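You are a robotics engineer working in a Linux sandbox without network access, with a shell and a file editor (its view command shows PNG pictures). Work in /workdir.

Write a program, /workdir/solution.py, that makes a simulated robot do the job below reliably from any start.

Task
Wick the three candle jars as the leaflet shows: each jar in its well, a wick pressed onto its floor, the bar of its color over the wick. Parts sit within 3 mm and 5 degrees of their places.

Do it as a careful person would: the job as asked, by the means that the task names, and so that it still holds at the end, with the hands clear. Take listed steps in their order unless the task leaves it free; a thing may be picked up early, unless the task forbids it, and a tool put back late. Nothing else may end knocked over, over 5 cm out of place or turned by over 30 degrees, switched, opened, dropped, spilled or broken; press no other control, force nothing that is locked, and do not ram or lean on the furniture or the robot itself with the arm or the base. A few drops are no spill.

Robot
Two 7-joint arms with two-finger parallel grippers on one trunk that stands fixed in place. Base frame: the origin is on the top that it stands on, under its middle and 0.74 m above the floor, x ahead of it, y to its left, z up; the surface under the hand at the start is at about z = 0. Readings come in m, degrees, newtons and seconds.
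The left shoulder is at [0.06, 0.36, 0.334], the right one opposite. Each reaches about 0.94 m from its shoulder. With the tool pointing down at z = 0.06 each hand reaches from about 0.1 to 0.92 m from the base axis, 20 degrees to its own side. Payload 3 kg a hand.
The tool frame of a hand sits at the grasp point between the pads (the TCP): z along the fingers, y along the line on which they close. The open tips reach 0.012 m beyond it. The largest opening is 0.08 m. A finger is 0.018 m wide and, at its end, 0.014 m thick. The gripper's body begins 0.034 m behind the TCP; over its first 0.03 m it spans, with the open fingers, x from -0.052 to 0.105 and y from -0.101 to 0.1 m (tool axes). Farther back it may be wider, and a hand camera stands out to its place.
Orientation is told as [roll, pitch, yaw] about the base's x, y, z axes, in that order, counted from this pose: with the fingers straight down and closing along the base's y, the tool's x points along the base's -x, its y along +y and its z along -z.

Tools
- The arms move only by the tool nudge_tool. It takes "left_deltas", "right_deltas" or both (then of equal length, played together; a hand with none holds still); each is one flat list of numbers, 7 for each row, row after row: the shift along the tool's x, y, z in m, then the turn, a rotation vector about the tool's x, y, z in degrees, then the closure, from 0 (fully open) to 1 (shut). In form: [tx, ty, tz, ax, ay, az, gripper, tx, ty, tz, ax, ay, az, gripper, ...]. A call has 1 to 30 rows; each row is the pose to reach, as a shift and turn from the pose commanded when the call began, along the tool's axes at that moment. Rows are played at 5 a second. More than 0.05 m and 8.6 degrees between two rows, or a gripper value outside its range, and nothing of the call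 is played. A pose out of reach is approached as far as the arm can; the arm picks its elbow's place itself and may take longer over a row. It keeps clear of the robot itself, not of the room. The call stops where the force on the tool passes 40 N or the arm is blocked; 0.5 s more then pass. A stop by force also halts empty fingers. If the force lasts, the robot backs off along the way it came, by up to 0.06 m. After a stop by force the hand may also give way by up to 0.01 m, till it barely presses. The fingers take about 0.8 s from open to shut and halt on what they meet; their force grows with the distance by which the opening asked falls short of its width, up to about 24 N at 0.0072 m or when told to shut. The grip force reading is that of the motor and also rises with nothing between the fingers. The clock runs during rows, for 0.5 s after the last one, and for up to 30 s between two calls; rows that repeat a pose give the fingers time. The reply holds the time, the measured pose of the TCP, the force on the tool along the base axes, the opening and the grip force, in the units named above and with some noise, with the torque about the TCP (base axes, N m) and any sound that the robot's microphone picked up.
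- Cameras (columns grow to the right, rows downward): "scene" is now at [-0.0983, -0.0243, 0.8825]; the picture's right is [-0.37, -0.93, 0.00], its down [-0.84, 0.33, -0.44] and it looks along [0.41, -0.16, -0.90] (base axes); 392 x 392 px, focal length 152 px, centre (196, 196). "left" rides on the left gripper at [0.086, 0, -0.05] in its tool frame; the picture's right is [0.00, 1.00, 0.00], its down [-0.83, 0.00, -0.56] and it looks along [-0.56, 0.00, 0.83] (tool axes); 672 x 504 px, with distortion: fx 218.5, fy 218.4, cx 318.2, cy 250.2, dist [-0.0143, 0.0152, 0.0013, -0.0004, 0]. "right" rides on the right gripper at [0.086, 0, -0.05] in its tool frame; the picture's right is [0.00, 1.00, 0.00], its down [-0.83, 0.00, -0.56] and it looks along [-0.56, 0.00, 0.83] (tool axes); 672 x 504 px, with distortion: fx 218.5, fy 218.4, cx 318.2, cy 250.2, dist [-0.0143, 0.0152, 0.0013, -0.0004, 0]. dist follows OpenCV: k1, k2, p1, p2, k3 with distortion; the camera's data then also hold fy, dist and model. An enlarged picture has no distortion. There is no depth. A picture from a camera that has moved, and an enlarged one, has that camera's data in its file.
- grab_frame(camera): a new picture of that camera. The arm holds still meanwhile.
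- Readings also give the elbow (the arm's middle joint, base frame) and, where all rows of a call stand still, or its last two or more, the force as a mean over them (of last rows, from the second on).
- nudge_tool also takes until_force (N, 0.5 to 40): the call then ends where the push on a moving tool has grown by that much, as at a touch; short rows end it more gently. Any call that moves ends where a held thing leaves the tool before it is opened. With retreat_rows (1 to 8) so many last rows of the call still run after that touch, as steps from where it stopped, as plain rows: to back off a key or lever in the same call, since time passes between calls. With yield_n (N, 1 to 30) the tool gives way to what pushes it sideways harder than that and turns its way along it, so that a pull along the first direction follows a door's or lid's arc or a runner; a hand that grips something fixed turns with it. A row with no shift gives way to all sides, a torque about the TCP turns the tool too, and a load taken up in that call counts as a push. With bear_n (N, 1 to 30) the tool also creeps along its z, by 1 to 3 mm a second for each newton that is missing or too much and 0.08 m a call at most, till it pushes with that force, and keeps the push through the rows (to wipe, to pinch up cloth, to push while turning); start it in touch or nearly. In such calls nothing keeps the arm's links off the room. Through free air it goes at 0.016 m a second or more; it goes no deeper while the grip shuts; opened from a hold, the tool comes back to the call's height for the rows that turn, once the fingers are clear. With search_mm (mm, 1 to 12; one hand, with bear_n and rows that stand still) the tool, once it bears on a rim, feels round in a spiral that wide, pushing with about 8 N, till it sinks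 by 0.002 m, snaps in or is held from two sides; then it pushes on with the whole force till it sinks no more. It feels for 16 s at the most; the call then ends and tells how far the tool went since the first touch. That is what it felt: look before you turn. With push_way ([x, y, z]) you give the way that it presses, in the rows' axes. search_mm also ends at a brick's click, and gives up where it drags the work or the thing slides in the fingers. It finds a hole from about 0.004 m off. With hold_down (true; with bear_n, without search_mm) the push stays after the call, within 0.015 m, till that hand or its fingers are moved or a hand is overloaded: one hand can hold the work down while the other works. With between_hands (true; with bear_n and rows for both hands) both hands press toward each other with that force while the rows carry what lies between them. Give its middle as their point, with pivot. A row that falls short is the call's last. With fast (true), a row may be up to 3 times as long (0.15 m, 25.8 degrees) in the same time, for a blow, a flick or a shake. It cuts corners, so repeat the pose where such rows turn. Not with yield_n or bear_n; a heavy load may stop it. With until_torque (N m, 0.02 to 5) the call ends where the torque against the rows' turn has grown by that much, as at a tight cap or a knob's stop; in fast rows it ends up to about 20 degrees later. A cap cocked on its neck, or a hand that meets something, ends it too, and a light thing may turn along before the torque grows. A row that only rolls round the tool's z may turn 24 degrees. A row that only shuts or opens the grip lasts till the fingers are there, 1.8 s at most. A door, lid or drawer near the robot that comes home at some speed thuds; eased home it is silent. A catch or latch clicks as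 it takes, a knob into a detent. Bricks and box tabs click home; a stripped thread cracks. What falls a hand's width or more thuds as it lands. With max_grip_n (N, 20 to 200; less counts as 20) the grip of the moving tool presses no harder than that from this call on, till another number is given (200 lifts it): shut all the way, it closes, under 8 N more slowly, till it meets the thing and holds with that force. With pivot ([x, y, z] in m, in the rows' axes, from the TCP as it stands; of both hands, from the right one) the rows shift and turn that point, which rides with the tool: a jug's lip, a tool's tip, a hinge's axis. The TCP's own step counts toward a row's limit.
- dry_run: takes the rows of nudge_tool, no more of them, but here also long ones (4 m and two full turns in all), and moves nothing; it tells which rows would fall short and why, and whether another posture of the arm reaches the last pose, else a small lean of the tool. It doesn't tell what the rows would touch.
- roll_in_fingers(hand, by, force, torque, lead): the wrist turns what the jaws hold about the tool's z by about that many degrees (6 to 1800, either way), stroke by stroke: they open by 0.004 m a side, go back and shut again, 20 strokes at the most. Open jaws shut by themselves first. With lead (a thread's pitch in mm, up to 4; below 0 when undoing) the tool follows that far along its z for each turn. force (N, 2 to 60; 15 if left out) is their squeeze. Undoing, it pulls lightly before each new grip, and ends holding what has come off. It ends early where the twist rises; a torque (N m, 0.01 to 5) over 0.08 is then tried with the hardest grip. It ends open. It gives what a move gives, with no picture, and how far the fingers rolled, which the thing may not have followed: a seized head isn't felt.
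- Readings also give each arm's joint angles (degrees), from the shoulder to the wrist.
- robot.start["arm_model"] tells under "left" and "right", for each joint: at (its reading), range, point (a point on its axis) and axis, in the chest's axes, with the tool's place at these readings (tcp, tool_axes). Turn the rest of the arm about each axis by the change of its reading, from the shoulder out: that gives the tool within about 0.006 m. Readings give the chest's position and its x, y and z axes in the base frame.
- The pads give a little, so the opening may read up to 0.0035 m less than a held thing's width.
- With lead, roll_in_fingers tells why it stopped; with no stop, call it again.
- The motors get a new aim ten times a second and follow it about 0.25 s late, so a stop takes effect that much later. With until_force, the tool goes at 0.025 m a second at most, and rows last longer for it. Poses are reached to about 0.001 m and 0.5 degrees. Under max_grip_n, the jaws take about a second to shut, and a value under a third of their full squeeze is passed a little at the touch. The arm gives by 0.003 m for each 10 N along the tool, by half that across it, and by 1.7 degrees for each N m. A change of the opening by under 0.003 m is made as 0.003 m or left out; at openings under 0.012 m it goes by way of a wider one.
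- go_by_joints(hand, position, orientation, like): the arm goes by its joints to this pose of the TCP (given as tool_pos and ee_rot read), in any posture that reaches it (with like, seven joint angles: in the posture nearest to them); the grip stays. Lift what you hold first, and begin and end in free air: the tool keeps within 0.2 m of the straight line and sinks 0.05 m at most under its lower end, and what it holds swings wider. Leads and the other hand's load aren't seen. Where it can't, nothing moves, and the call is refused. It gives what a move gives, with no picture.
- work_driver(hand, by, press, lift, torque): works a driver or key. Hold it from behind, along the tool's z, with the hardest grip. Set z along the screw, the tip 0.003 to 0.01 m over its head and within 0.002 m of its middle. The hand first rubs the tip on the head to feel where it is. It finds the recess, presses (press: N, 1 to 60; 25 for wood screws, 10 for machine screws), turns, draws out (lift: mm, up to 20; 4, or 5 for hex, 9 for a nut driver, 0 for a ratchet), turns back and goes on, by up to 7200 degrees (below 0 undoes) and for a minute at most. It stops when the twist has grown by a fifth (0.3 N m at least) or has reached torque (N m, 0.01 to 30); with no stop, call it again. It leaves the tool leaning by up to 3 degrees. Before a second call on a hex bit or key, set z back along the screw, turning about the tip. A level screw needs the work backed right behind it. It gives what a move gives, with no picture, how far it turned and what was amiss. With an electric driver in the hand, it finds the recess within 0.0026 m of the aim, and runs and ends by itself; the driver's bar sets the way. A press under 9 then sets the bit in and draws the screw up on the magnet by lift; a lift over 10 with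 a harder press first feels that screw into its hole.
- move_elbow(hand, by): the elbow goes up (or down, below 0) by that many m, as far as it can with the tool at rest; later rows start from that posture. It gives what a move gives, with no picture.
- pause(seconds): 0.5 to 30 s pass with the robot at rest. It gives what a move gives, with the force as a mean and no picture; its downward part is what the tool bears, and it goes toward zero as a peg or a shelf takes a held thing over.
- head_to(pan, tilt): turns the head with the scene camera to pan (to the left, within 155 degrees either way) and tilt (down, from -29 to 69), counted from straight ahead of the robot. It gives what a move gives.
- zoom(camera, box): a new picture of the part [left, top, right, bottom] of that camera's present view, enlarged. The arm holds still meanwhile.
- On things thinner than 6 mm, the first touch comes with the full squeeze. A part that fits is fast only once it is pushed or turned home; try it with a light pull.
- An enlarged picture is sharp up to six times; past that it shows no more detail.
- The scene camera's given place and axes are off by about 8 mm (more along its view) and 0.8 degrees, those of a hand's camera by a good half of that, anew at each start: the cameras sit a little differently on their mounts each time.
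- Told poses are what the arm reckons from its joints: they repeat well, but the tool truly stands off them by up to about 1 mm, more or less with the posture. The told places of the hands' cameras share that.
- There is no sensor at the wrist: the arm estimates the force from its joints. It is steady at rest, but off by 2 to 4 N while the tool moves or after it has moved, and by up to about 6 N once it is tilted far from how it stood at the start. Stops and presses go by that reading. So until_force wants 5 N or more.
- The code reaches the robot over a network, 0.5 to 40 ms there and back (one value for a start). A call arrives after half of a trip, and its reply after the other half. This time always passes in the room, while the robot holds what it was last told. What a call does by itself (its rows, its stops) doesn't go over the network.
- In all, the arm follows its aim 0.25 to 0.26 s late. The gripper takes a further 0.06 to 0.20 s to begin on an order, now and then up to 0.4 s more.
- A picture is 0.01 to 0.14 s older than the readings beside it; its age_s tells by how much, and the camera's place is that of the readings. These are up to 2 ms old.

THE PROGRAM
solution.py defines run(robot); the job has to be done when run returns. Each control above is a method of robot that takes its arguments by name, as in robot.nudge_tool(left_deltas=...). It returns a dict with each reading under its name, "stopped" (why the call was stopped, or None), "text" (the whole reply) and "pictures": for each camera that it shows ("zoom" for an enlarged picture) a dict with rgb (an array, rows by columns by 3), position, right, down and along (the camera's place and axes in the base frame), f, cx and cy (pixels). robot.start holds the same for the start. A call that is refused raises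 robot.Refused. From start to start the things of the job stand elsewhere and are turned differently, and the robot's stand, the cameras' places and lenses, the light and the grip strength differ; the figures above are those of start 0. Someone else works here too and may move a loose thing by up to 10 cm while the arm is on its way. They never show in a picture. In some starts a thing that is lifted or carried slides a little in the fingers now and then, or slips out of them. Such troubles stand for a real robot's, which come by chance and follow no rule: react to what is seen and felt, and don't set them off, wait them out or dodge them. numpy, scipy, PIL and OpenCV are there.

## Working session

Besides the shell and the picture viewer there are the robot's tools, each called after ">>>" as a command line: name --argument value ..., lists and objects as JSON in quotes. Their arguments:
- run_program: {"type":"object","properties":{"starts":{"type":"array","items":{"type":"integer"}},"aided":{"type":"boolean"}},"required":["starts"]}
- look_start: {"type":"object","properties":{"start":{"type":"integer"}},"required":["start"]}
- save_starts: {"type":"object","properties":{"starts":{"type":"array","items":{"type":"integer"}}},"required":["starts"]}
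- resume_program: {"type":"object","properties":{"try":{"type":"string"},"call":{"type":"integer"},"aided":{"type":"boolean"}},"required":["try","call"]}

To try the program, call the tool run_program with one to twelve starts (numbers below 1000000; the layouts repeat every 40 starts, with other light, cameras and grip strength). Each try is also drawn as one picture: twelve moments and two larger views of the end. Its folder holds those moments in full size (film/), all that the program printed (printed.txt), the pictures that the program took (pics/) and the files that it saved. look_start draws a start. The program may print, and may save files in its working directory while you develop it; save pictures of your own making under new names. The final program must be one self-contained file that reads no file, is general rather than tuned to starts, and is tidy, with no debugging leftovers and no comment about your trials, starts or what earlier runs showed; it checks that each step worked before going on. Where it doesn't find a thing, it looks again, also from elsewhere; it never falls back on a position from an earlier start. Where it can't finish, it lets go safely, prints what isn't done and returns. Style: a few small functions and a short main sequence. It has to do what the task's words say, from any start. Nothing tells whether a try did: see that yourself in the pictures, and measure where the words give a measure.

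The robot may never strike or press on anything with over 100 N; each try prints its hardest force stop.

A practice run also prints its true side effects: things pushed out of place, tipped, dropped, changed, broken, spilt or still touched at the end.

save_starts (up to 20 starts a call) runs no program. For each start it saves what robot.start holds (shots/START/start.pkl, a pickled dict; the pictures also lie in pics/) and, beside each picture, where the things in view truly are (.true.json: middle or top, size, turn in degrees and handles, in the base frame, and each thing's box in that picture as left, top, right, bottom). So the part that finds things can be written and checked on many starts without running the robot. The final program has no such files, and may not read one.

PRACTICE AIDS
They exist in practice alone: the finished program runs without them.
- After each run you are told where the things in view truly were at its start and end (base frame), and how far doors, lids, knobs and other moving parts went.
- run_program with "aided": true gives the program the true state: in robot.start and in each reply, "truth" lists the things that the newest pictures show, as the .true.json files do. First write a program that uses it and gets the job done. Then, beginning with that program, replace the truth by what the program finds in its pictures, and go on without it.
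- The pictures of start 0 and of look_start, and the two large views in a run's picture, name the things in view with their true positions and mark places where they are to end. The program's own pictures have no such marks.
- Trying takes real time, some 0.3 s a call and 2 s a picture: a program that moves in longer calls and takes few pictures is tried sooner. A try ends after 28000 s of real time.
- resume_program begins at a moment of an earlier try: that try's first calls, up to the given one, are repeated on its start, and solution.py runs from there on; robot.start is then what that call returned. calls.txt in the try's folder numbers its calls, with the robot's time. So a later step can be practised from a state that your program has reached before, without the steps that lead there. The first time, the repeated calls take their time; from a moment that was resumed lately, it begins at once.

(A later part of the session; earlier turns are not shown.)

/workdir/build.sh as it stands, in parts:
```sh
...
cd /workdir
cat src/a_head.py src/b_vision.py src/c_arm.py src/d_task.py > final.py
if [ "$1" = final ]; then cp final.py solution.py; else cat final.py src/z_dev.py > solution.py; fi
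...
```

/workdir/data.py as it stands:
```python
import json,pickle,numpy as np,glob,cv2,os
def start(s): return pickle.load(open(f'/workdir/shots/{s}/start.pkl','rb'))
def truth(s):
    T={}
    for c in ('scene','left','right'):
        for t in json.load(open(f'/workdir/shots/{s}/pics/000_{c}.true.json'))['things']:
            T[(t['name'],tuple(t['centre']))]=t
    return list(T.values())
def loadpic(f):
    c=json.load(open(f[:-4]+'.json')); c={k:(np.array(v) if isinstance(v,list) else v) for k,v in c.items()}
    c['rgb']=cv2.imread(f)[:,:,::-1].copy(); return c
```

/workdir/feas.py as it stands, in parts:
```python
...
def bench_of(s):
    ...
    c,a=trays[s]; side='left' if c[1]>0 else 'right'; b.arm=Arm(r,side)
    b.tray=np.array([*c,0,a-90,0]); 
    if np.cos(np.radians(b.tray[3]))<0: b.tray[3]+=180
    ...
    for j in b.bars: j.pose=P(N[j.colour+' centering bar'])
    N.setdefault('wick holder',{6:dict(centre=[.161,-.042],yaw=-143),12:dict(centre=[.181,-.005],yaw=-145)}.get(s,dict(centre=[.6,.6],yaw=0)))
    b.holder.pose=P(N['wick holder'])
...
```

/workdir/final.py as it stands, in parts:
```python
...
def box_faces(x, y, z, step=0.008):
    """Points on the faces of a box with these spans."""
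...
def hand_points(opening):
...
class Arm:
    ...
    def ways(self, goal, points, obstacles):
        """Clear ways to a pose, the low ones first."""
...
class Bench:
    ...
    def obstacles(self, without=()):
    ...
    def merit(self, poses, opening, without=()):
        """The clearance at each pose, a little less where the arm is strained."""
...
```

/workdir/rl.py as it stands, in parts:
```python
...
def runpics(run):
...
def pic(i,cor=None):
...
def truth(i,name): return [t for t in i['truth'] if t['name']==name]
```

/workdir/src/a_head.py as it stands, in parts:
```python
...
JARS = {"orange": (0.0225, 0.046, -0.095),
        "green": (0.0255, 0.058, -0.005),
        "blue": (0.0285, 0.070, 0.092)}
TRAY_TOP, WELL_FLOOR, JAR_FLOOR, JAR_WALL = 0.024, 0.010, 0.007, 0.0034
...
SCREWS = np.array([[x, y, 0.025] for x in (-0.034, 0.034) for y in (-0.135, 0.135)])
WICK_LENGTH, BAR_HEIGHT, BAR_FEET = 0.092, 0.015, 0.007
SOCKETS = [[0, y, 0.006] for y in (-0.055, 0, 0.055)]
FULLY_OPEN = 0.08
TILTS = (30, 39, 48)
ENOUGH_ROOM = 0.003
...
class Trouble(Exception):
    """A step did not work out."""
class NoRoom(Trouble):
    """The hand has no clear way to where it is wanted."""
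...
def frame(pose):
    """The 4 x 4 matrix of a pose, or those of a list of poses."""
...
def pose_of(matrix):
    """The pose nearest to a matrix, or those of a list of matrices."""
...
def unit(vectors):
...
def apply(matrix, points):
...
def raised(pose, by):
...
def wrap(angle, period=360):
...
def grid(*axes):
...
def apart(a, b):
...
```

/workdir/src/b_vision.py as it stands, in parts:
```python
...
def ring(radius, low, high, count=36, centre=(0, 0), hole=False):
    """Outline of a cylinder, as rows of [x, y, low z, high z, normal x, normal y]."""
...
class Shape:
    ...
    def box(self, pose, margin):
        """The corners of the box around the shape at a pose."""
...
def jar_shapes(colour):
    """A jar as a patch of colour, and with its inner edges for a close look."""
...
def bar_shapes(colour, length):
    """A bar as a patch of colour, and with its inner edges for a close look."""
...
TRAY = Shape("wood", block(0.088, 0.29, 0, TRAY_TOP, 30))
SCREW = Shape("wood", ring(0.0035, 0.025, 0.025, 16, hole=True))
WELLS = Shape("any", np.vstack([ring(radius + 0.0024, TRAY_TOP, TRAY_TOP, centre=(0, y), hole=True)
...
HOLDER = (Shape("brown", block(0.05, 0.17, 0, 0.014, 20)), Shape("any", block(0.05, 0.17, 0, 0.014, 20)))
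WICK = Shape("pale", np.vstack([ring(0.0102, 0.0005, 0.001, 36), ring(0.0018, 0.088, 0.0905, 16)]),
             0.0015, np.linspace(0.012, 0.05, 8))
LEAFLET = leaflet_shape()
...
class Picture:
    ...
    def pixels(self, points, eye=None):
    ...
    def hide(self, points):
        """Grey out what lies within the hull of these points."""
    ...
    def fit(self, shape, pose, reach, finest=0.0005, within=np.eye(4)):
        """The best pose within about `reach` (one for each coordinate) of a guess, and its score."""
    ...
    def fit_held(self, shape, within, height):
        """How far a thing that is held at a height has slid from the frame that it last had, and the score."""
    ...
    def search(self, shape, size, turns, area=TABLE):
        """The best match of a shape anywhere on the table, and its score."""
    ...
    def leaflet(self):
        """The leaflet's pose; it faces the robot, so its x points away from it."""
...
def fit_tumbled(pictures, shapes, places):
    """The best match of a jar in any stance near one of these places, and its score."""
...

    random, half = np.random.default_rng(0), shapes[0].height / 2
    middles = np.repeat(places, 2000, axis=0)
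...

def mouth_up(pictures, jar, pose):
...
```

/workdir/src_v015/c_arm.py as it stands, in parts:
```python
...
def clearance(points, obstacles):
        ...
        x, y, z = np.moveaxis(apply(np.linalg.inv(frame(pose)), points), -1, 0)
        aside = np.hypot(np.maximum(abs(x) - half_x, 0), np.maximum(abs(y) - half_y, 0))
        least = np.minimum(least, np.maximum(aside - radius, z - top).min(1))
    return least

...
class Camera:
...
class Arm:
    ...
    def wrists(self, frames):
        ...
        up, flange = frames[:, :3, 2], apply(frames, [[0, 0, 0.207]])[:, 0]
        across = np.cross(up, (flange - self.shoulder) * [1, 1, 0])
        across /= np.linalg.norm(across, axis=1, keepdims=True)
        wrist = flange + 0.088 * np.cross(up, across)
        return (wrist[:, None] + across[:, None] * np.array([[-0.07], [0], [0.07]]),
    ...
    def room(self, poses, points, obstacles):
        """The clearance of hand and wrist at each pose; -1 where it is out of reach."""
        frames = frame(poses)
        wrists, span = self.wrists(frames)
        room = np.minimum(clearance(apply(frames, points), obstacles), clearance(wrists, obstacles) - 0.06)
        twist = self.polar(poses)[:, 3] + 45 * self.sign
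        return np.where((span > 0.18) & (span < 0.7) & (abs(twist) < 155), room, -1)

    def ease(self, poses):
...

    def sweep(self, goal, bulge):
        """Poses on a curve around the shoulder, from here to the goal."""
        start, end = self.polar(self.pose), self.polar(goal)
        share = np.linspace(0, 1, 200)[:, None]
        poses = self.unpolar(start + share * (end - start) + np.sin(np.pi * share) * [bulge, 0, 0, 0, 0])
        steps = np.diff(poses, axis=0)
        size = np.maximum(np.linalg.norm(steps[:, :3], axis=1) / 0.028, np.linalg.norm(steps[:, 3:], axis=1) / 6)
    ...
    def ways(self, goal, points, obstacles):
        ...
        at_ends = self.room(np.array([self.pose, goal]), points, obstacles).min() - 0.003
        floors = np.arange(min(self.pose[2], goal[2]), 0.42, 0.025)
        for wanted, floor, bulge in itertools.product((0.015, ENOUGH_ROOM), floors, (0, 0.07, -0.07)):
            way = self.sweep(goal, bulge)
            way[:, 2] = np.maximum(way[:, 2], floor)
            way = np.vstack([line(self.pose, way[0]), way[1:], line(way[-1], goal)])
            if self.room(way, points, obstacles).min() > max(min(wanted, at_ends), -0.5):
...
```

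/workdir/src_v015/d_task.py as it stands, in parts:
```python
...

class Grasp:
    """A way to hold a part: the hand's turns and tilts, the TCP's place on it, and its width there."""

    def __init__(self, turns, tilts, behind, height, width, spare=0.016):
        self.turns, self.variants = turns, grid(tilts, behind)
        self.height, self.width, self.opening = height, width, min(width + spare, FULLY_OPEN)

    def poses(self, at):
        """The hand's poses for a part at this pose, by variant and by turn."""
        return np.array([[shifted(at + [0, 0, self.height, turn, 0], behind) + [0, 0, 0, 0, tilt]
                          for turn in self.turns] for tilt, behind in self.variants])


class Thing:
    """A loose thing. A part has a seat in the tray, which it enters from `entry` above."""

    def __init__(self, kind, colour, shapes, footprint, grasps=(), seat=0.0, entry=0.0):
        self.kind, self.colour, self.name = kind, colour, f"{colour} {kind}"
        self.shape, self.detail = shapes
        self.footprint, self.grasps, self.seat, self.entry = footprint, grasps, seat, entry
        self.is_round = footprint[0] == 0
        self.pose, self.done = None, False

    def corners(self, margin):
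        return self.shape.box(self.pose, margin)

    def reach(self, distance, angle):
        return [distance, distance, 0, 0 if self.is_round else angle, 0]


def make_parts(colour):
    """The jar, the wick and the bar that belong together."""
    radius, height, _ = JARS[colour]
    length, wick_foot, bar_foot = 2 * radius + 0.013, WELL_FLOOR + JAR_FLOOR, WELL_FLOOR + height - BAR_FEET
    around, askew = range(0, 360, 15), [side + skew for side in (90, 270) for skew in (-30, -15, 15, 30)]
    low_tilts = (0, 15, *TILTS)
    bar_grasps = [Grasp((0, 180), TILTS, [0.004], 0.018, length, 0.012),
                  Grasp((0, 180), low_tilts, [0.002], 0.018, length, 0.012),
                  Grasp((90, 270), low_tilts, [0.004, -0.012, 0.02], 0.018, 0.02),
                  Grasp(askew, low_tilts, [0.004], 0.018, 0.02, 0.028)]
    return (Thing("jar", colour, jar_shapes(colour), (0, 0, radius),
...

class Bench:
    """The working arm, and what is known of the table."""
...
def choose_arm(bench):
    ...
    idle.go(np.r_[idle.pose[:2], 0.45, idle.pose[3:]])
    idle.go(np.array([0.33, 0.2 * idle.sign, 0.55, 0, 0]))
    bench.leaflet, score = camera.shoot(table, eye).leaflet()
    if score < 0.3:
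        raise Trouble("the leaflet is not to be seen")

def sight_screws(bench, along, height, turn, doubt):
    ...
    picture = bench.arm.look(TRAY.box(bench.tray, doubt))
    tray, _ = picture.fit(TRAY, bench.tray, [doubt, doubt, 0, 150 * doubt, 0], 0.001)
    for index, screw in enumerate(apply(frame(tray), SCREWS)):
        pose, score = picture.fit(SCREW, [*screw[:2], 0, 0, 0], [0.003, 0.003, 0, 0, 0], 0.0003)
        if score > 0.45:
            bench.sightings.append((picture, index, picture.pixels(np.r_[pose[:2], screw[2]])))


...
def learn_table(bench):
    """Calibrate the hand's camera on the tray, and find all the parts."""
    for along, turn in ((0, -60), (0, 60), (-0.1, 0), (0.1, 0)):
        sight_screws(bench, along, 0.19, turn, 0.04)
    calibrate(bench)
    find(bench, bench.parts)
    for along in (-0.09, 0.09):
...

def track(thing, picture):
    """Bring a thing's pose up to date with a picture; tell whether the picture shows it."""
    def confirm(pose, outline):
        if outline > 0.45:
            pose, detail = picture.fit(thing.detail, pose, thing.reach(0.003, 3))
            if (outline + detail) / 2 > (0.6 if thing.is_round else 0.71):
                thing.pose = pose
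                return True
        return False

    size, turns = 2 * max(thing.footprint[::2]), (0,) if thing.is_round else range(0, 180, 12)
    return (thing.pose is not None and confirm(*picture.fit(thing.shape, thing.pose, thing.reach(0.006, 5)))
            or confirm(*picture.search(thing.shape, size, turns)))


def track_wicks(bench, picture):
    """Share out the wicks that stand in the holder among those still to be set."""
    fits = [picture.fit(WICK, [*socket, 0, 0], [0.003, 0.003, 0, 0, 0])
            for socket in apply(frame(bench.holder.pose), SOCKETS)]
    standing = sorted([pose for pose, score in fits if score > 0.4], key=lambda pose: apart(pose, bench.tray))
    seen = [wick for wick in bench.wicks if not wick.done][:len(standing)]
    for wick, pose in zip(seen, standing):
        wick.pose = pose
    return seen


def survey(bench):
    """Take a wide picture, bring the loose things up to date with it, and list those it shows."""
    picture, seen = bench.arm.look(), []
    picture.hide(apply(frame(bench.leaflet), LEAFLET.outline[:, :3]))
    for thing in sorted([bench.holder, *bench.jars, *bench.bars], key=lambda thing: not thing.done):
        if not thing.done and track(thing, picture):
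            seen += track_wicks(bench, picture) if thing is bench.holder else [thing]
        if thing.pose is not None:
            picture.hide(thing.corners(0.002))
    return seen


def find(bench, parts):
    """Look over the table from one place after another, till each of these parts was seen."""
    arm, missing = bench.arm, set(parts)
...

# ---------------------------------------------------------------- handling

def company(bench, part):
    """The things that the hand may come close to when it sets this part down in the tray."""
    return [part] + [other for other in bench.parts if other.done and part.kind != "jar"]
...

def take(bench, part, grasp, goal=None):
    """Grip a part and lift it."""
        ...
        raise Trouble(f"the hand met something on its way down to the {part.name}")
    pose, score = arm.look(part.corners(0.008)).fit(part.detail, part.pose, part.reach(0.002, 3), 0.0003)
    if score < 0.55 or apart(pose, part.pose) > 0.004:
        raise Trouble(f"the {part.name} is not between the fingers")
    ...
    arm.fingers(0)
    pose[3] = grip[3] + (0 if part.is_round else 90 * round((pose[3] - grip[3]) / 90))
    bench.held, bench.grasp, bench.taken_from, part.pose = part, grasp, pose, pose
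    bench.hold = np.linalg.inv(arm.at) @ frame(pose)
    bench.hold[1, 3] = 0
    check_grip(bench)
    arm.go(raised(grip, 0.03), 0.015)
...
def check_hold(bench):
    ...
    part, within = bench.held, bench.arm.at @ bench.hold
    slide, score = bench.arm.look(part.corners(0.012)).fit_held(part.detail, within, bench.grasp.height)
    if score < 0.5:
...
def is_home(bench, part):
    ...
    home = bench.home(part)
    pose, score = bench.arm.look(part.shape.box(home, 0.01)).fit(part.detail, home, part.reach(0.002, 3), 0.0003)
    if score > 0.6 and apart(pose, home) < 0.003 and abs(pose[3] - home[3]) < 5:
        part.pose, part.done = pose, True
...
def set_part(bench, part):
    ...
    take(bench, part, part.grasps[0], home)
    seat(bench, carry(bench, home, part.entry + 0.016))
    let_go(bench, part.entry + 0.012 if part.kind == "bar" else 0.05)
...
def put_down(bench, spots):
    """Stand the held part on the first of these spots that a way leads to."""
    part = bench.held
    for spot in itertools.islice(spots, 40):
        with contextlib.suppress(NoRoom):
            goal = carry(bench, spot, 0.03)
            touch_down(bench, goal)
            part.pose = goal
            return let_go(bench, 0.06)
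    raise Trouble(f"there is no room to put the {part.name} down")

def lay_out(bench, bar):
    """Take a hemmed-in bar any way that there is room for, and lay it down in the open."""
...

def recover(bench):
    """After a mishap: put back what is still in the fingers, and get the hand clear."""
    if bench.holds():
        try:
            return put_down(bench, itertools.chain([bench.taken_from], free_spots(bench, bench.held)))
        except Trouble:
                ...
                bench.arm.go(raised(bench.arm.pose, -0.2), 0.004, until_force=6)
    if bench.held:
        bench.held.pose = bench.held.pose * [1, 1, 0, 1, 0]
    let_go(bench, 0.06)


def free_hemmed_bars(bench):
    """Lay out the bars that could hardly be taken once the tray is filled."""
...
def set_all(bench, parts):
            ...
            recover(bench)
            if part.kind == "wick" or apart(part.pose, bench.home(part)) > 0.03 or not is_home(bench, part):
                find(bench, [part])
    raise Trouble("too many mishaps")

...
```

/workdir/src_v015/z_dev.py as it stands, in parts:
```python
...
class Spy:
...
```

```bash
cd /workdir && python3 - <<'E'
p='src/c_arm.py'; s=open(p).read()
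def rep(a,b):
    global s
    assert s.count(a)==1,(s.count(a),a); s=s.replace(a,b)
rep('''        aside = np.hypot(np.maximum(abs(x) - half_x, 0), np.maximum(abs(y) - half_y, 0))
        least = np.minimum(least, np.maximum(aside - radius, z - top).min(1))
''','''        x, y = abs(x) - half_x, abs(y) - half_y
        aside = np.where((x > 0) & (y > 0), np.hypot(x, y), np.maximum(x, y))
        least = np.minimum(least, np.maximum(aside - radius, abs(z - top / 2) - top / 2).min(1))
''')
rep('''        frames = frame(poses)
        wrists, span = self.wrists(frames)
        room = np.minimum(clearance(apply(frames, points), obstacles), clearance(wrists, obstacles) - 0.06)
        twist = self.polar(poses)[:, 3] + 45 * self.sign
        return np.where((span > 0.18) & (span < 0.7) & (abs(twist) < 155), room, -1)
''','''        frames, room = frame(poses), np.full(len(poses), -1.0)
        points, (wrists, span) = apply(frames, points), self.wrists(frames)
        twist = self.polar(poses)[:, 3] + 45 * self.sign
        able = (span > 0.18) & (span < 0.7) & (abs(twist) < 155) & (points[..., 2].min(1) > 0.002)
        room[able] = np.minimum(clearance(points[able], obstacles), clearance(wrists[able], obstacles) - 0.06)
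        return room
''')
rep('''    def sweep(self, goal, bulge):
        """Poses on a curve around the shoulder, from here to the goal."""
        start, end = self.polar(self.pose), self.polar(goal)
        share = np.linspace(0, 1, 200)[:, None]
        poses = self.unpolar(start + share * (end - start) + np.sin(np.pi * share) * [bulge, 0, 0, 0, 0])
''','''    def sweep(self, goal, bulge, skew):
        """Poses on a curve around the shoulder, from here to the goal, that bulges to one side."""
        start, end = self.polar(self.pose), self.polar(goal)
        share, across = np.linspace(0, 1, 400)[:, None], [goal[1] - self.pose[1], self.pose[0] - goal[0], 1e-6]
        poses = self.unpolar(start + share * (end - start))
        poses[:, :3] += bulge * np.sin(np.pi * (share + skew * share * (1 - share))) * unit(across)
''')
rep('''        floors = np.arange(min(self.pose[2], goal[2]), 0.42, 0.025)
        for wanted, floor, bulge in itertools.product((0.015, ENOUGH_ROOM), floors, (0, 0.07, -0.07)):
            way = self.sweep(goal, bulge)
            way[:, 2] = np.maximum(way[:, 2], floor)
''','''        detours = np.vstack([grid([0, 0.008], [0.04, -0.04, 0.08, -0.08, 0.12, -0.12], [0, -0.8, 0.8]),
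                             grid([0, 0.008, *np.arange(0.025, 0.35, 0.025)], [0], [0]),
                             grid(np.arange(0.025, 0.35, 0.025), [0.07, -0.07], [0])])
        detours = detours[np.argsort(abs(detours) @ [1, 0.12, 0.001])]
        for wanted, (rise, bulge, skew) in itertools.product((0.015, ENOUGH_ROOM), detours):
            way = self.sweep(goal, bulge, skew)
            way[:, 2] = np.maximum(way[:, 2], min(self.pose[2], goal[2]) + rise)
''')
rep("        across = np.cross(up, (flange - self.shoulder) * [1, 1, 0])\n        across /= np.linalg.norm(across, axis=1, keepdims=True)\n","        across = unit(np.cross(up, (flange - self.shoulder) * [1, 1, 0]))\n")
open(p,'w').write(s)

p='src/d_task.py'; s=open(p).read()
a=s.index("class Grasp:"); b=s.index("class Bench:")
s=s[:a]+'''class Grasp:
    """A way to hold a part: the hand's turns and tilts on it, the TCP's height, and the part's width there."""

    def __init__(self, turns, tilts, height, width, spare=0.016, places=(0,), lead=0.0):
        self.height, self.width, self.opening = height, width, min(width + spare, FULLY_OPEN)
        self.frames = np.array([[frame(shifted([0, along, height, turn, tilt], lead * np.sin(np.radians(tilt))))
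                                 for turn in turns] for tilt, along in grid(tilts, places)])

    def poses(self, at):
        """The hand's poses on a part, by variant and by turn; under the table where it would have to roll."""
        hands = frame(at) @ self.frames
        return np.where(abs(hands[..., 2, 1:2]) < 0.15, pose_of(hands), [0, 0, -1, 0, 0])


class Thing:
    """A loose thing. A part has a seat in the tray, which it enters from `entry` above."""

    def __init__(self, kind, colour, shapes, footprint, grasps=(), seat=0.0, entry=0.0):
        self.kind, self.colour, self.name = kind, colour, f"{colour} {kind}"
        self.shapes, self.shape = shapes, shapes[0]
        self.footprint, self.grasps, self.seat, self.entry = footprint, grasps, seat, entry
        self.is_round = footprint[0] == 0
        self.pose, self.done, self.astray = None, False, False

    def corners(self, margin):
        return self.shape.box(self.pose, margin)

    def measure(self, picture, guess, doubt, finest=0.0003):
        """The pose near a guess that a picture shows, and its score. Inner edges count while it stands."""
        shape = self.shapes[int(abs(guess[4]) < 45)]
        return picture.fit(shape, guess, [doubt, doubt, 0, 0 if self.is_round else 3, 0], finest)


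def make_parts(colour):
    """The jar, the wick and the bar that belong together. The first grasp of each sets it in the tray."""
    radius, height, _ = JARS[colour]
    length, wick_foot, bar_foot = 2 * radius + 0.013, WELL_FLOOR + JAR_FLOOR, WELL_FLOOR + height - BAR_FEET
    around, askew = range(0, 360, 15), [side + skew for side in (90, 270) for skew in (-30, -15, 15, 30)]
    any_tilt, places = (-15, 0, 15, *TILTS), (0, -0.018, 0.018)
    jar_grasps = [Grasp(around, tilts, height - 0.01, 2 * radius) for tilts in ((21, *TILTS), (-42, -20, 0, 67))]
    bar_grasps = [Grasp((0, 180), TILTS, 0.018, length, 0.012, lead=0.008),
                  Grasp((0, 180), any_tilt, 0.018, length, 0.012, lead=0.008),
                  Grasp((90, 270), any_tilt, 0.018, 0.02, 0.016, places, 0.008),
                  Grasp(askew, any_tilt, 0.018, 0.02, 0.028, places, 0.008)]
    return (Thing("jar", colour, jar_shapes(colour), (0, 0, radius), jar_grasps, WELL_FLOOR, TRAY_TOP - WELL_FLOOR),
            Thing("wick", colour, (WICK, WICK), (0, 0, 0.005),
                  [Grasp(around, TILTS, WICK_LENGTH - 0.01, 0.003)], wick_foot, height - JAR_FLOOR),
            Thing("bar", colour, bar_shapes(colour, length), (0.01, length / 2, 0),
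                  bar_grasps, bar_foot, wick_foot + WICK_LENGTH - bar_foot))


'''+s[b:]
rep('''    idle.go(np.array([0.33, 0.2 * idle.sign, 0.55, 0, 0]))
    bench.leaflet, score = camera.shoot(table, eye).leaflet()
''','''    idle.go(np.array([0.33, 0.2 * idle.sign, 0.55, 0, 0]))
    bench.leaflet, score = camera.shoot(table, eye).leaflet()
    idle.go(np.array([0.25, 0.31 * idle.sign, 0.66, 0, 0]))
''')
rep('''    tray, _ = picture.fit(TRAY, bench.tray, [doubt, doubt, 0, 150 * doubt, 0], 0.001)
    for index, screw in enumerate(apply(frame(tray), SCREWS)):
        pose, score = picture.fit(SCREW, [*screw[:2], 0, 0, 0], [0.003, 0.003, 0, 0, 0], 0.0003)
        if score > 0.45:
            bench.sightings.append((picture, index, picture.pixels(np.r_[pose[:2], screw[2]])))
''','''    tray, _ = picture.fit(TRAY, bench.tray, [doubt, doubt, doubt / 2, 150 * doubt, 0], 0.001)
    for index, screw in enumerate(apply(frame(tray), SCREWS)):
        pose, score = picture.fit(SCREW, [*screw, 0, 0], [0.003, 0.003, 0, 0, 0], 0.0003)
        if score > 0.45:
            bench.sightings.append((picture, index, picture.pixels(pose[:3])))
''')
rep('''    for along, turn in ((0, -60), (0, 60), (-0.1, 0), (0.1, 0)):
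        sight_screws(bench, along, 0.19, turn, 0.04)
    calibrate(bench)
''','''    for along, turn in ((0, -60), (0, 60), (-0.1, 0), (0.1, 0), (0.05, -30), (-0.05, 30), (0.05, 80), (-0.05, -80)):
        if len(bench.sightings) < 13:
            with contextlib.suppress(NoRoom):
                sight_screws(bench, along, 0.19, turn, 0.04)
    calibrate(bench)
''')
a=s.index("def track(thing"); b=s.index("def find(bench")
s=s[:a]+'''def track(thing, picture):
    """Bring a thing's pose up to date with a picture; tell whether the picture shows it."""
    def confirm(pose, outline):
        if outline > 0.45:
            pose, detail = thing.measure(picture, pose, 0.003, 0.0005)
            if (outline + detail) / 2 > (0.6 if thing.is_round else 0.71):
                pose[3] -= 0 if thing.pose is None else 180 * round((pose[3] - thing.pose[3]) / 180)
                thing.pose = pose
                return True
        return False

    size, turns = 2 * max(thing.footprint[::2]), (0,) if thing.is_round else range(0, 180, 12)
    if thing.astray:
        pose, score = fit_tumbled([picture], thing.shapes, picture.spots(thing.shape, size)[:4])
        thing.pose = pose if score > 0.6 else thing.pose
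        return score > 0.6
    if thing.pose is not None:
        if confirm(*picture.fit(thing.shape, thing.pose, [0.006, 0.006, 0, 0 if thing.is_round else 5, 0])):
            return True
        if thing.pose[2] > 0.005:
            return False
    return confirm(*picture.search(thing.shape, size, turns))


def track_wicks(bench, picture):
    """List the wicks that a picture shows in their sockets."""
    seen = []
    for wick, socket in zip(bench.wicks, apply(frame(bench.holder.pose), SOCKETS)):
        if not wick.done:
            wick.pose = np.r_[socket, 0, 0]
            pose, score = wick.measure(picture, wick.pose, 0.003, 0.0005)
            if score > 0.4:
                wick.pose = pose
                seen.append(wick)
    return seen


def survey(bench):
    """Take a wide picture, bring the loose things up to date with it, and list those it shows."""
    picture, seen = bench.arm.look(), []
    picture.hide(apply(frame(bench.leaflet), LEAFLET.outline[:, :3]))
    for thing in sorted([bench.holder, *bench.jars, *bench.bars], key=lambda thing: thing.astray - thing.done):
        if not thing.done and track(thing, picture):
            seen.append(thing)
        if thing.pose is not None:
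            seen += track_wicks(bench, picture) if thing is bench.holder else []
            picture.hide(thing.corners(0.002))
    return seen


'''+s[b:]
rep('''

# ---------------------------------------------------------------- handling
''','''

def examine(bench, jar):
    """See from several sides how a jar that may have dropped stands, leans or lies."""
    middle, pictures = np.r_[jar.corners(0).mean(0), jar.pose[3], 0], []
    for spot in (shifted(middle, ahead) for ahead in (-0.14, 0, 0.14)):
        with contextlib.suppress(NoRoom):
            bench.overlook(spot, 0.11, wrap(spot[3] + 90 - bench.arm.polar(spot)[1], 180))
            pictures.append(bench.arm.look(jar.corners(0.02)))
    pose, score = fit_tumbled(pictures, jar.shapes, [middle[:3]])
    if score > 0.4:
        if pose[4] < 5:
            pose = pose * [1, 1, pose[2] > 0.005, 0, 0]
        jar.pose = mouth_up(pictures, jar.shape, pose) if pose[4] > 60 else pose
    jar.astray = False


def find_again(bench, part):
    """After a mishap, see where the part is now."""
    if part.kind == "wick" or apart(part.pose, bench.home(part)) > 0.03 or not is_home(bench, part):
        part.astray = part.kind == "jar"
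        find(bench, [part])
        if part.astray:
            examine(bench, part)


# ---------------------------------------------------------------- handling
''')
rep("    pose, score = arm.look(part.corners(0.008)).fit(part.detail, part.pose, part.reach(0.002, 3), 0.0003)\n    if score < 0.55","    pose, score = part.measure(arm.look(part.corners(0.008)), part.pose, 0.002)\n    if score < 0.5")
rep('''    pose[3] = grip[3] + (0 if part.is_round else 90 * round((pose[3] - grip[3]) / 90))
    bench.held, bench.grasp, bench.taken_from, part.pose = part, grasp, pose, pose
    bench.hold = np.linalg.inv(arm.at) @ frame(pose)
    bench.hold[1, 3] = 0
''','''    bench.held, bench.grasp, bench.taken_from = part, grasp, pose
    bench.hold = squared(part, np.linalg.inv(frame(pose)) @ arm.at)
''')
rep('''def take(bench''','''def squared(part, hand):
    """The part's frame in the hand once the pads have squared it; `hand` is their frame on it before that."""
    hand = pose_of(hand)
    if part.is_round:
        hand = pose_of(frame([0, 0, 0, -hand[3], 0]) @ frame(hand))
    hold = np.linalg.inv(frame([*hand[:3], 90 * round(hand[3] / 90), hand[4]]))
    hold[1, 3] = 0
    return hold


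def take(bench''')
rep("fit_held(part.detail,","fit_held(part.shapes[1],")
rep("    pose, score = bench.arm.look(part.shape.box(home, 0.01)).fit(part.detail, home, part.reach(0.002, 3), 0.0003)\n","    pose, score = part.measure(bench.arm.look(part.shape.box(home, 0.01)), home, 0.002)\n")
rep("carry(bench, home, part.entry + 0.016)","carry(bench, home, part.entry + (0.012 if part.kind == \"jar\" else 0.016))")
rep('''    part = bench.held
    for spot in itertools.islice(spots, 40):
        with contextlib.suppress(NoRoom):
            goal = carry(bench, spot, 0.03)
            touch_down(bench, goal)
            part.pose = goal
''','''    part, tilt = bench.held, holding_at(bench, np.zeros(5))[4]
    lean = np.clip(tilt, -27, 52) - tilt
    for spot in itertools.islice(spots, 40):
        with contextlib.suppress(NoRoom):
            goal = carry(bench, np.r_[spot[:4], lean], 0.03)
            touch_down(bench, goal)
            part.pose = goal * [1, 1, 1, not part.is_round, 0]
''')
rep('''    """Stand the held part on the first of these spots that a way leads to."""''','''    """Stand the held part on the first of these spots that a way leads to; a jar rights its last lean itself."""''')
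a=s.index("def lay_out("); b=s.index("def free_hemmed_bars")
s=s[:a]+'''def lay_out(bench, part):
    """Take a hemmed-in or toppled part any way that there is room for, and stand it in the open."""
    for grasp in sorted(part.grasps[1:], key=lambda way: -grips(bench, part, way)[1] / (1 + way.frames.shape[1] / 50)):
        with contextlib.suppress(NoRoom):
            take(bench, part, grasp)
            break
    else:
        raise NoRoom(f"there is no room to take the {part.name}")
    put_down(bench, free_spots(bench, part))


def recover(bench):
    """After a mishap: put down what is still in the fingers, and get the hand clear."""
    if bench.holds():
        try:
            spots = [] if bench.held.kind == "wick" else itertools.islice(free_spots(bench, bench.held), 30)
            return put_down(bench, itertools.chain(spots, [bench.taken_from]))
        except Trouble:
            if bench.holds():
                bench.arm.go(raised(bench.arm.pose, -0.2), 0.004, until_force=6)
    if bench.held:
        bench.held.pose = bench.held.pose * [1, 1, 0, not bench.held.is_round, 0]
    let_go(bench, 0.06)


'''+s[b:]
rep('''        recover(bench)
        with contextlib.suppress(NoRoom):
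            if part.kind == "bar":
                return lay_out(bench, part)
''','''        if bench.held:
            raise
        with contextlib.suppress(NoRoom):
            return lay_out(bench, part)
''')
rep('''            if part.kind == "wick" or apart(part.pose, bench.home(part)) > 0.03 or not is_home(bench, part):
                find(bench, [part])
    raise Trouble("too''','''            find_again(bench, part)
    raise Trouble("too''')
rep('''                recover(bench)


def attempt''','''                recover(bench)
                find_again(bench, bar)


def attempt''')
open(p,'w').write(s)
p='src/b_vision.py'; s=open(p).read()
rep("ring(0.0035, 0.025, 0.025, 16, hole=True)","ring(0.0035, 0, 0, 16, hole=True)")
rep("    random, half = np.random","    if not len(pictures) * len(places):\n        return None, 0\n    random, half = np.random")
rep("ring(0.0102,","ring(0.0101,")
open(p,'w').write(s)
E
./build.sh; cat t17.py; cat t20.py; grep -h "wick holder" runs/015_start23/printed.txt | head -2; python3 feas.py
```

```text
1103 final.py
from rl import *
import sys
def logtext(r): 
    f=glob.glob(r+'/log.txt') or glob.glob(r+'/printed.txt'); return open(f[0]).read()
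def surveys(r):
    txt=logtext(r); seen=[]
    for m in re.finditer(r'\[(\d+) \d+s\] survey \[([^\]]*)\]',txt):
        q=np.array(m[2].split(),float)
        if all(np.linalg.norm(q-s)>.01 for s in seen): seen.append(q); yield int(m[1])
def tname(t): return {'jar': t.colour + ' candle jar', 'bar': t.colour + ' centering bar', 'wick': 'wick', 'holder': 'wick holder'}[t.kind]
if __name__=='__main__':
  rows=[]
  for r in sorted(glob.glob('runs/014*'))[int(sys.argv[1])::2]:
    I=runpics(r[5:]); txt=logtext(r); leaf=np.array(re.findall(r'leaflet \[([^\]]*)\] res',txt)[-1].split(),float)
    for n in list(surveys(r))[:9]:
        i=I[n]; b=Bench(None); things=[b.holder,*b.jars,*b.bars]; p=pic(i)
        p.hide(apply(frame(leaf), LEAFLET.outline[:, :3]))
        for t in things:
            c=truth(i,tname(t))
            if c: t.pose=np.r_[c[0]['centre'][:2],round(c[0]['centre'][2]-t.shape.height/2,2),c[0]['yaw']+90,0]
        for t in things:
            if t.pose is None or t.pose[2]>.005: continue
            q,s=p.fit(t.shape,t.pose,t.reach(.006,5)); q2,s2=p.fit(t.detail,q,t.reach(.003,3))
            px=p.pixels(t.corners(0)); 
            rows.append(('T',r[9:],n,t.name,s,s2,apart(q,t.pose),apart(q2,t.pose),np.linalg.norm(p.eye[:3,3]-t.pose[:3]),px.min(0),px.max(0)))
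        for t in things:
            p=pic(i); p.hide(apply(frame(leaf), LEAFLET.outline[:, :3]))
            if t.pose is not None: p.hide(t.corners(.006))
            size = 2 * max(t.footprint[0], t.footprint[2])
            q,s=p.search(t.shape,size,(0,) if t.is_round else range(0,180,12))
            if q is not None and s>.3:
                q2,s2=p.fit(t.detail,q,t.reach(.003,3)); near=min([u for u in things if u.pose is not None],key=lambda u:apart(u.pose,q),default=None)
                rows.append(('F',r[9:],n,t.name,s,s2,q,near and near.name,near and apart(near.pose,q)))
  pickle.dump(rows,open(f'rec{sys.argv[1]}.pkl','wb'))
from rl import *
from t17 import logtext
def holds(r):
    txt=logtext(r); I=runpics(r[5:])
    for m in re.finditer(r'\[(\d+) \d+s\] taken (\w+) (\w+) ',txt):
        n=min(k for k in I if k>int(m[1]))
        if I[n]['held']: yield n,I[n],m[2],m[3]
if __name__=='__main__':
  ims=[]
  for r in ('runs/014_start13','runs/014_start7','runs/014_start8','runs/014_start1'):
    for n,i,c,kind in holds(r):
        if kind!='wick': continue
        p=pic(i); w=i['at']@i['hold']; z=np.zeros((1,5))
        best=lambda shapes,vals: vals[np.argmax([p.fit(s,z[0],[.001,.001,0,0,0],.0003,w)[0][0]*0+p.score(s,[p.fit(s,z[0],[.001,.001,0,0,0],.0003,w)[0]],.0003,w,np.arcsinh)[0] for s in shapes])]
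        R=np.arange(.009,.0111,.0001); r2=np.arange(.001,.0022,.0001)
        print(r,n,'tab r %.4f'%best([Shape('pale',ring(x,.0005,.001)) for x in R],R),'top r %.4f'%best([Shape('pale',ring(x,.04,.0905,24)) for x in r2],r2),p.fit(Shape('pale',ring(.01,.0005,.001)),z[0],[.001,.001,0,0,0],.0003,w),p.fit(Shape('pale',ring(.0016,.04,.0905)),z[0],[.001,.001,0,0,0],.0003,w))
        if c=='blue':
            im=img(p,2); drawp(p,WICK,z[0],im,(0,0,255),2,w,16); q=(p.pixels(apply(w,[[0,0,0]])[0])*2).astype(int); ims.append(np.pad(im,((200,200),(200,200),(0,0)))[q[1]+80:q[1]+680,q[0]+50:q[0]+350])
  tile(ims,4,360)
0  gb -7 late [6, 13, 13] early [11, 12, 13]
1  ob -3 late [13, 14, 14] early [13, 14, 14] gb -11 late [-3, 10, 10] early [-3, 10, 10] bb -5 late [-6, 14, 14] early [-6, 13, 14]
2 
3 
4  ob 5 late [4, 10, 14] early [4, 10, 14] gb -17 late [-13, 9, 12] early [0, 10, 12]
5  oj 5 gb 5 late [3, 14, 14] early [-1, 14, 14]
6  ob -2 late [8, 13, 10] early [-1, 2, 10]
7 
8  ob 6 late [10, 13, 13] early [7, 12, 13]
9  gb 3 late [12, 13, 14] early [12, 13, 14]
10 
11  ob 5 late [8, 12, 14] early [7, 12, 13]
12  ob -8 late [10, 12, 12] early [-2, 12, 11] gb -19 late [-22, 10, 9] early [-22, 12, 12] bb 1 late [4, 14, 14] early [6, 0, 14]
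13  bb -2 late [-4, -3, 2] early [-2, -3, 2]
14 
15 
16 
17  ob -9 late [-3, 14, 14] early [0, 13, 14] gb -10 late [8, 10, 11] early [8, 10, 11]
18 
19 
20  gb -8 late [-10, -9, 0] early [0, 7, 9]
21  ob 2 late [12, 14, 14] early [12, 14, 14]
22 
23  ob -10 late [2, 11, 11] early [6, 11, 11]
24  gb -38 late [2, 14, 14] early [2, 14, 14]
25  ob 4 late [3, 13, 14] early [11, 10, 13]
26 
27  gb -34 late [11, 13, 13] early [11, 13, 13] bb -1 late [-3, 13, 14] early [-3, 13, 14]
28 
29  gb -4 late [-6, 14, 14] early [-6, 14, 14] bb -8 late [1, 13, 14] early [1, 11, 14]
30  ob -5 late [-7, 14, 14] early [-1, 3, 9]
31 
32 
33  bb -12 late [5, 13, 14] early [13, 13, 14]
34  gb -14 late [-17, 8, 14] early [-17, 8, 14]
35  ob 1 late [12, -5, 13] early [12, -5, 11] bb -8 late [2, 13, 13] early [2, 13, 13]
36  ob -10 late [-12, -13, 6] early [-12, -13, 6]
37 
38  bb -2 late [-2, 14, 14] early [-2, 10, 14]
39 
```

```bash
cd /workdir && cat src_v015/a_head.py src_v015/b_vision.py src_v015/c_arm.py src_v015/d_task.py > old.py && cat > t26.py <<'E'
from rl import *
from t17 import logtext,surveys,tname
import old,sys
rows=[]
for r in sorted(glob.glob('runs/015*'))[int(sys.argv[1])::2]:
    if '44' in r: continue
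    I=runpics(r[5:]); txt=logtext(r); leaf=np.array(re.findall(r'leaflet \[([^\]]*)\] res',txt)[-1].split(),float)
    for n in list(surveys(r))[:12]:
        i=I[n]; b=Bench(None); ob=old.Bench(None); p=pic(i)
        p.hide(apply(frame(leaf), LEAFLET.outline[:, :3]))
        for t,o in zip([b.holder,*b.jars,*b.bars,b.wicks[0]],[ob.holder,*ob.jars,*ob.bars,ob.wicks[0]]):
            for c in truth(i,tname(t)):
                pose=np.r_[c['centre'][:2],round(c['centre'][2]-t.shape.height/2,3),c['yaw']+90,0]
                if pose[2]>.008 or c['tilt']: continue
                pose[2]=.006 if t.kind=='wick' else 0
                px=p.pixels(t.shape.box(pose,0))
                if px.min()<0 or px[:,0].max()>672 or px[:,1].max()>400: continue
                out=[]
                for s0,s1 in (t.shapes,(o.shape,o.detail)):
                    q,s=p.fit(s0,pose,o.reach(.006,5)); q2,s2=p.fit(s1,q,o.reach(.003,3)); out+=[(s+s2)/2,apart(q2,pose)*1000]
                rows.append((t.kind,*out))
pickle.dump(rows,open(f'rec{sys.argv[1]}.pkl','wb'))
E
(python3 t26.py 0 & python3 t26.py 1; wait); python3 -c "
import pickle,numpy as np
R=pickle.load(open('rec0.pkl','rb'))+pickle.load(open('rec1.pkl','rb'))
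np.set_printoptions(precision=2,suppress=True)
for k in ('jar','bar','holder','wick'):
    a=np.array([r[1:] for r in R if r[0]==k]); print(k,len(a),'score new',np.percentile(a[:,0],[2,10,50]),'old',np.percentile(a[:,2],[2,10,50]),'err new',np.percentile(a[:,1],[50,90,98]),'old',np.percentile(a[:,3],[50,90,98]))
"
cat > t27.py <<'E'
from rl import *
from t17 import logtext,tname
import old,sys
rows=[]
for r in sorted(glob.glob('runs/015*'))[int(sys.argv[1])::2]:
    I=runpics(r[5:]); txt=logtext(r)
    for m in re.finditer(r'\[(\d+) \d+s\] hold slide',txt):
        i=I[int(m[1])]; p=pic(i); b=Bench(None); ob=old.Bench(None)
        t=[t for t in b.parts if t.name==i['held']][0]; o=[t for t in ob.parts if t.name==i['held']][0]; w=i['at']@i['hold']; out=[]
        C=truth(i,tname(t))
        if not C: continue
        for sh in (t.shapes[1],o.detail):
            sl,sc=p.fit_held(sh,w,t.grasps[0].height); mid=apply(w@frame(sl),[[0,0,sh.height/2]])[0]; e=min((mid-c['centre'] for c in C),key=np.linalg.norm)*1000
            out+=[sc,np.hypot(*e[:2]),e[2]]
        rows.append((t.kind,*out))
pickle.dump(rows,open(f'rec{sys.argv[1]}.pkl','wb'))
E
(python3 t27.py 0 & python3 t27.py 1; wait); python3 -c "
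import pickle,numpy as np
R=pickle.load(open('rec0.pkl','rb'))+pickle.load(open('rec1.pkl','rb'))
np.set_printoptions(precision=2,suppress=True)
for k in ('jar','bar','wick'):
    a=np.array([r[1:] for r in R if r[0]==k]); print(k,len(a)); print('  new',np.percentile(a[:,0],[0,10,50]),np.percentile(a[:,1],[50,90,100]),np.percentile(a[:,2],[0,10,50,90,100])); print('  old',np.percentile(a[:,3],[0,10,50]),np.percentile(a[:,4],[50,90,100]),np.percentile(a[:,5],[0,10,50,90,100]))
"
```

```text
jar 103 score new [0.69 0.72 0.8 ] old [0.68 0.72 0.79] err new [0.93 1.8  2.53] old [0.85 1.71 1.88]
bar 146 score new [0.63 0.81 0.9 ] old [0.6  0.8  0.89] err new [1.01 1.82 3.37] old [1.   1.77 2.96]
holder 52 score new [0.81 0.84 0.89] old [0.8  0.83 0.89] err new [0.93 1.93 2.06] old [0.94 1.93 2.12]
wick 108 score new [0.63 0.76 0.89] old [0.56 0.74 0.87] err new [1.33 2.4  3.31] old [1.27 2.2  3.15]
jar 68
  new [0.82 0.83 0.85] [0.87 1.72 2.68] [-1.5  -0.9  -0.35  0.4   0.7 ]
  old [0.8  0.82 0.84] [0.87 1.72 2.68] [-1.5  -0.9  -0.3   0.4   0.71]
bar 34
  new [0.88 0.91 0.92] [0.84 1.28 1.49] [-1.25 -1.09 -0.55  0.07  0.42]
  old [0.88 0.91 0.92] [0.84 1.28 1.46] [-1.25 -1.09 -0.55  0.07  0.42]
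wick 52
  new [0.84 0.88 0.94] [0.87 1.34 1.96] [-5.24 -2.42 -1.1  -0.17  0.15]
  old [0.84 0.88 0.94] [0.85 1.54 2.75] [-6.04 -2.94 -1.4  -0.64  0.06]
```

```bash
cd /workdir && python3 - <<'E'
s=open('feas.py').read()
s=s.replace("12:dict(centre=[.181,-.005],yaw=-145)}","12:dict(centre=[.181,-.005],yaw=-145),23:dict(centre=[.205,.081],yaw=-170)}")
s=s.replace("b.tray=np.array([*c,0,a-90,0]); ","c=min([(.3058,-.2885),(.2345,-.218),(.2765,.2607)],key=lambda q:apart(q,c)) if s not in (16,39) else c; a=45*np.sign(a); b.tray=np.array([*c,0,a-90,0]); ")
open('feas.py','w').write(s)
E
cat > t28.py <<'E'
from feas import *
H=[]
for s in range(40):
    b=bench_of(s); o=f'{s}'; t0=time.time()
    for _ in range(3):
        waiting=[p for p in b.jars if not p.done]
        res=[grips(b,p,p.grasps[0],b.home(p)) for p in waiting]; i=np.argmax(np.minimum([r[1] for r in res],.007)); p=waiting[i]
        grip=res[i][0][0]; g=p.grasps[0]; b.held=p; b.grasp=g; b.hold=squared(p,np.linalg.inv(frame(p.pose))@frame(grip)); b.arm.pose=raised(grip,.03); b.arm.opening=0
        goals=b.home(p)+grid([0],[0],[0],range(0,360,15),[0]); hands=np.array([holding_at(b,q) for q in goals]); m=b.merit(hands,g.opening,[p])
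        pts=np.vstack([hand_points(0), apply(b.hold, box_faces(*p.shape.corners[[0,-1]].T))])
        w=next(b.arm.ways(raised(hands[m.argmax()],p.entry+.012),pts,b.obstacles()),None)
        h=w[:,2].max()-g.height if w is not None else np.nan; H.append(h); o+=f' {p.colour[0]}{h*1000:.0f}({len(w)})'
        p.pose=b.home(p); p.done=True; b.held=None
    print(o,'%.1fs'%(time.time()-t0),end=' | ')
print(); print(np.percentile(H,[50,70,80,90,100]))
E
python3 t28.py
```

```text
0 o36(9) g80(20) b36(21) 3.2s | 1 o36(16) g36(14) b38(20) 2.9s | 2 o38(7) g80(20) b36(9) 3.1s | 3 o36(12) g36(6) b36(13) 2.0s | 4 o36(8) g36(14) b36(6) 2.0s | 5 g38(11) b38(8) o36(7) 1.8s | 6 o36(10) g36(11) b38(18) 2.7s | Traceback (most recent call last):
  File "/workdir/t28.py", line 12, in <module>
    h=w[:,2].max()-g.height if w is not None else np.nan; H.append(h); o+=f' {p.colour[0]}{h*1000:.0f}({len(w)})'
                                                                                                        ~~~^^^
TypeError: object of type 'NoneType' has no len()
```

```bash
cd /workdir && sed -i "s/o+=f' {p.colour\[0\]}{h\*1000:.0f}({len(w)})'/o+=f' {p.colour[0]}{h*1000:.0f}'+(f'{b.arm.polar(b.arm.pose)} {b.arm.polar(hands[m.argmax()])}' if not h<.07 else '')/" t28.py && python3 t28.py | tr '|' '\n'; python3 drawl.py 0 2 7
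```

```text
0 o36 g80[  0.421  83.72    0.078 -20.72   48.   ] [ 0.254 17.209  0.058 -2.209 48.   ] b36 3.8s 
 1 o36 g36 b38 2.6s 
 2 o38 g80[ 0.482 72.731  0.078  1.269 30.   ] [ 0.254 17.209  0.058 -2.209 30.   ] b36 3.6s 
 3 o36 g36 b36 2.2s 
 4 o36 g36 b36 2.0s 
 5 g38 b38 o36 2.2s 
 6 o36 g36 b38 2.8s 
 7 o36 g36 bnan[  0.197 100.227   0.09   62.773  30.   ] [ 0.311  1.188  0.07  -1.188 30.   ] 13.0s 
 8 o36 g36 b36 2.4s 
 9 o38 g36 b36 2.0s 
 10 o36 g36 b36 2.3s 
 11 o80[ 0.416 73.96   0.066  2.04  30.   ] [ 0.226 37.824  0.046  7.176 30.   ] g36 b36 3.0s 
 12 o36 g38 b38 2.8s 
 13 o36 g38 b36 2.4s 
 14 o36 g80[  0.268  79.905   0.078 -79.905  30.   ] [ 0.254 17.209  0.058 -2.209 30.   ] b36 2.2s 
 15 o36 g80[  0.35   75.606   0.078 -36.606  30.   ] [  0.254  17.209   0.058 -32.209  30.   ] b36 2.8s 
 16 o36 g36 b38 2.2s 
 17 o38 g36 b36 1.8s 
 18 o36 g36 b36 2.1s 
 19 o36 g36 b38 1.7s 
 20 o36 g36 b36 1.1s 
 21 o38 g80[  0.332  76.048   0.078 -83.048  48.   ] [  0.254  17.209   0.058 -92.209  48.   ] b36 4.1s 
 22 o36 g105[ 0.472 64.14   0.078 39.86  30.   ] [ 0.254 17.209  0.058 -2.209 30.   ] b36 3.0s 
 23 o38 g80[ 0.439  3.918  0.078 -6.918 30.   ] [  0.24  -23.52    0.058  23.52   30.   ] b36 2.9s 
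 24 o36 g36 b36 1.7s 
 25 o36 g36 b36 1.8s 
 26 o36 g36 b36 2.4s 
 27 o36 g36 b36 2.0s 
 28 o36 g36 b36 1.6s 
 29 o36 g36 b36 1.9s 
 30 o36 g80[ 0.211 72.08   0.078  4.92  30.   ] [  0.254  17.209   0.058 -32.209  30.   ] b36 3.2s 
 31 o36 g36 b38 2.1s 
 32 o36 g36 b38 3.1s 
 33 o36 g36 b36 2.2s 
 34 o36 g80[ 0.489  4.579  0.078  7.421 30.   ] [  0.24  -23.52    0.058  23.52   30.   ] b36 3.3s 
 35 g38 b36 o36 2.3s 
 36 o38 g38 b36 2.6s 
 37 o36 g36 b36 2.6s 
 38 o36 g36 b36 1.7s 
 39 o36 b36 g36 2.0s 
 
[nan nan nan nan nan]
```

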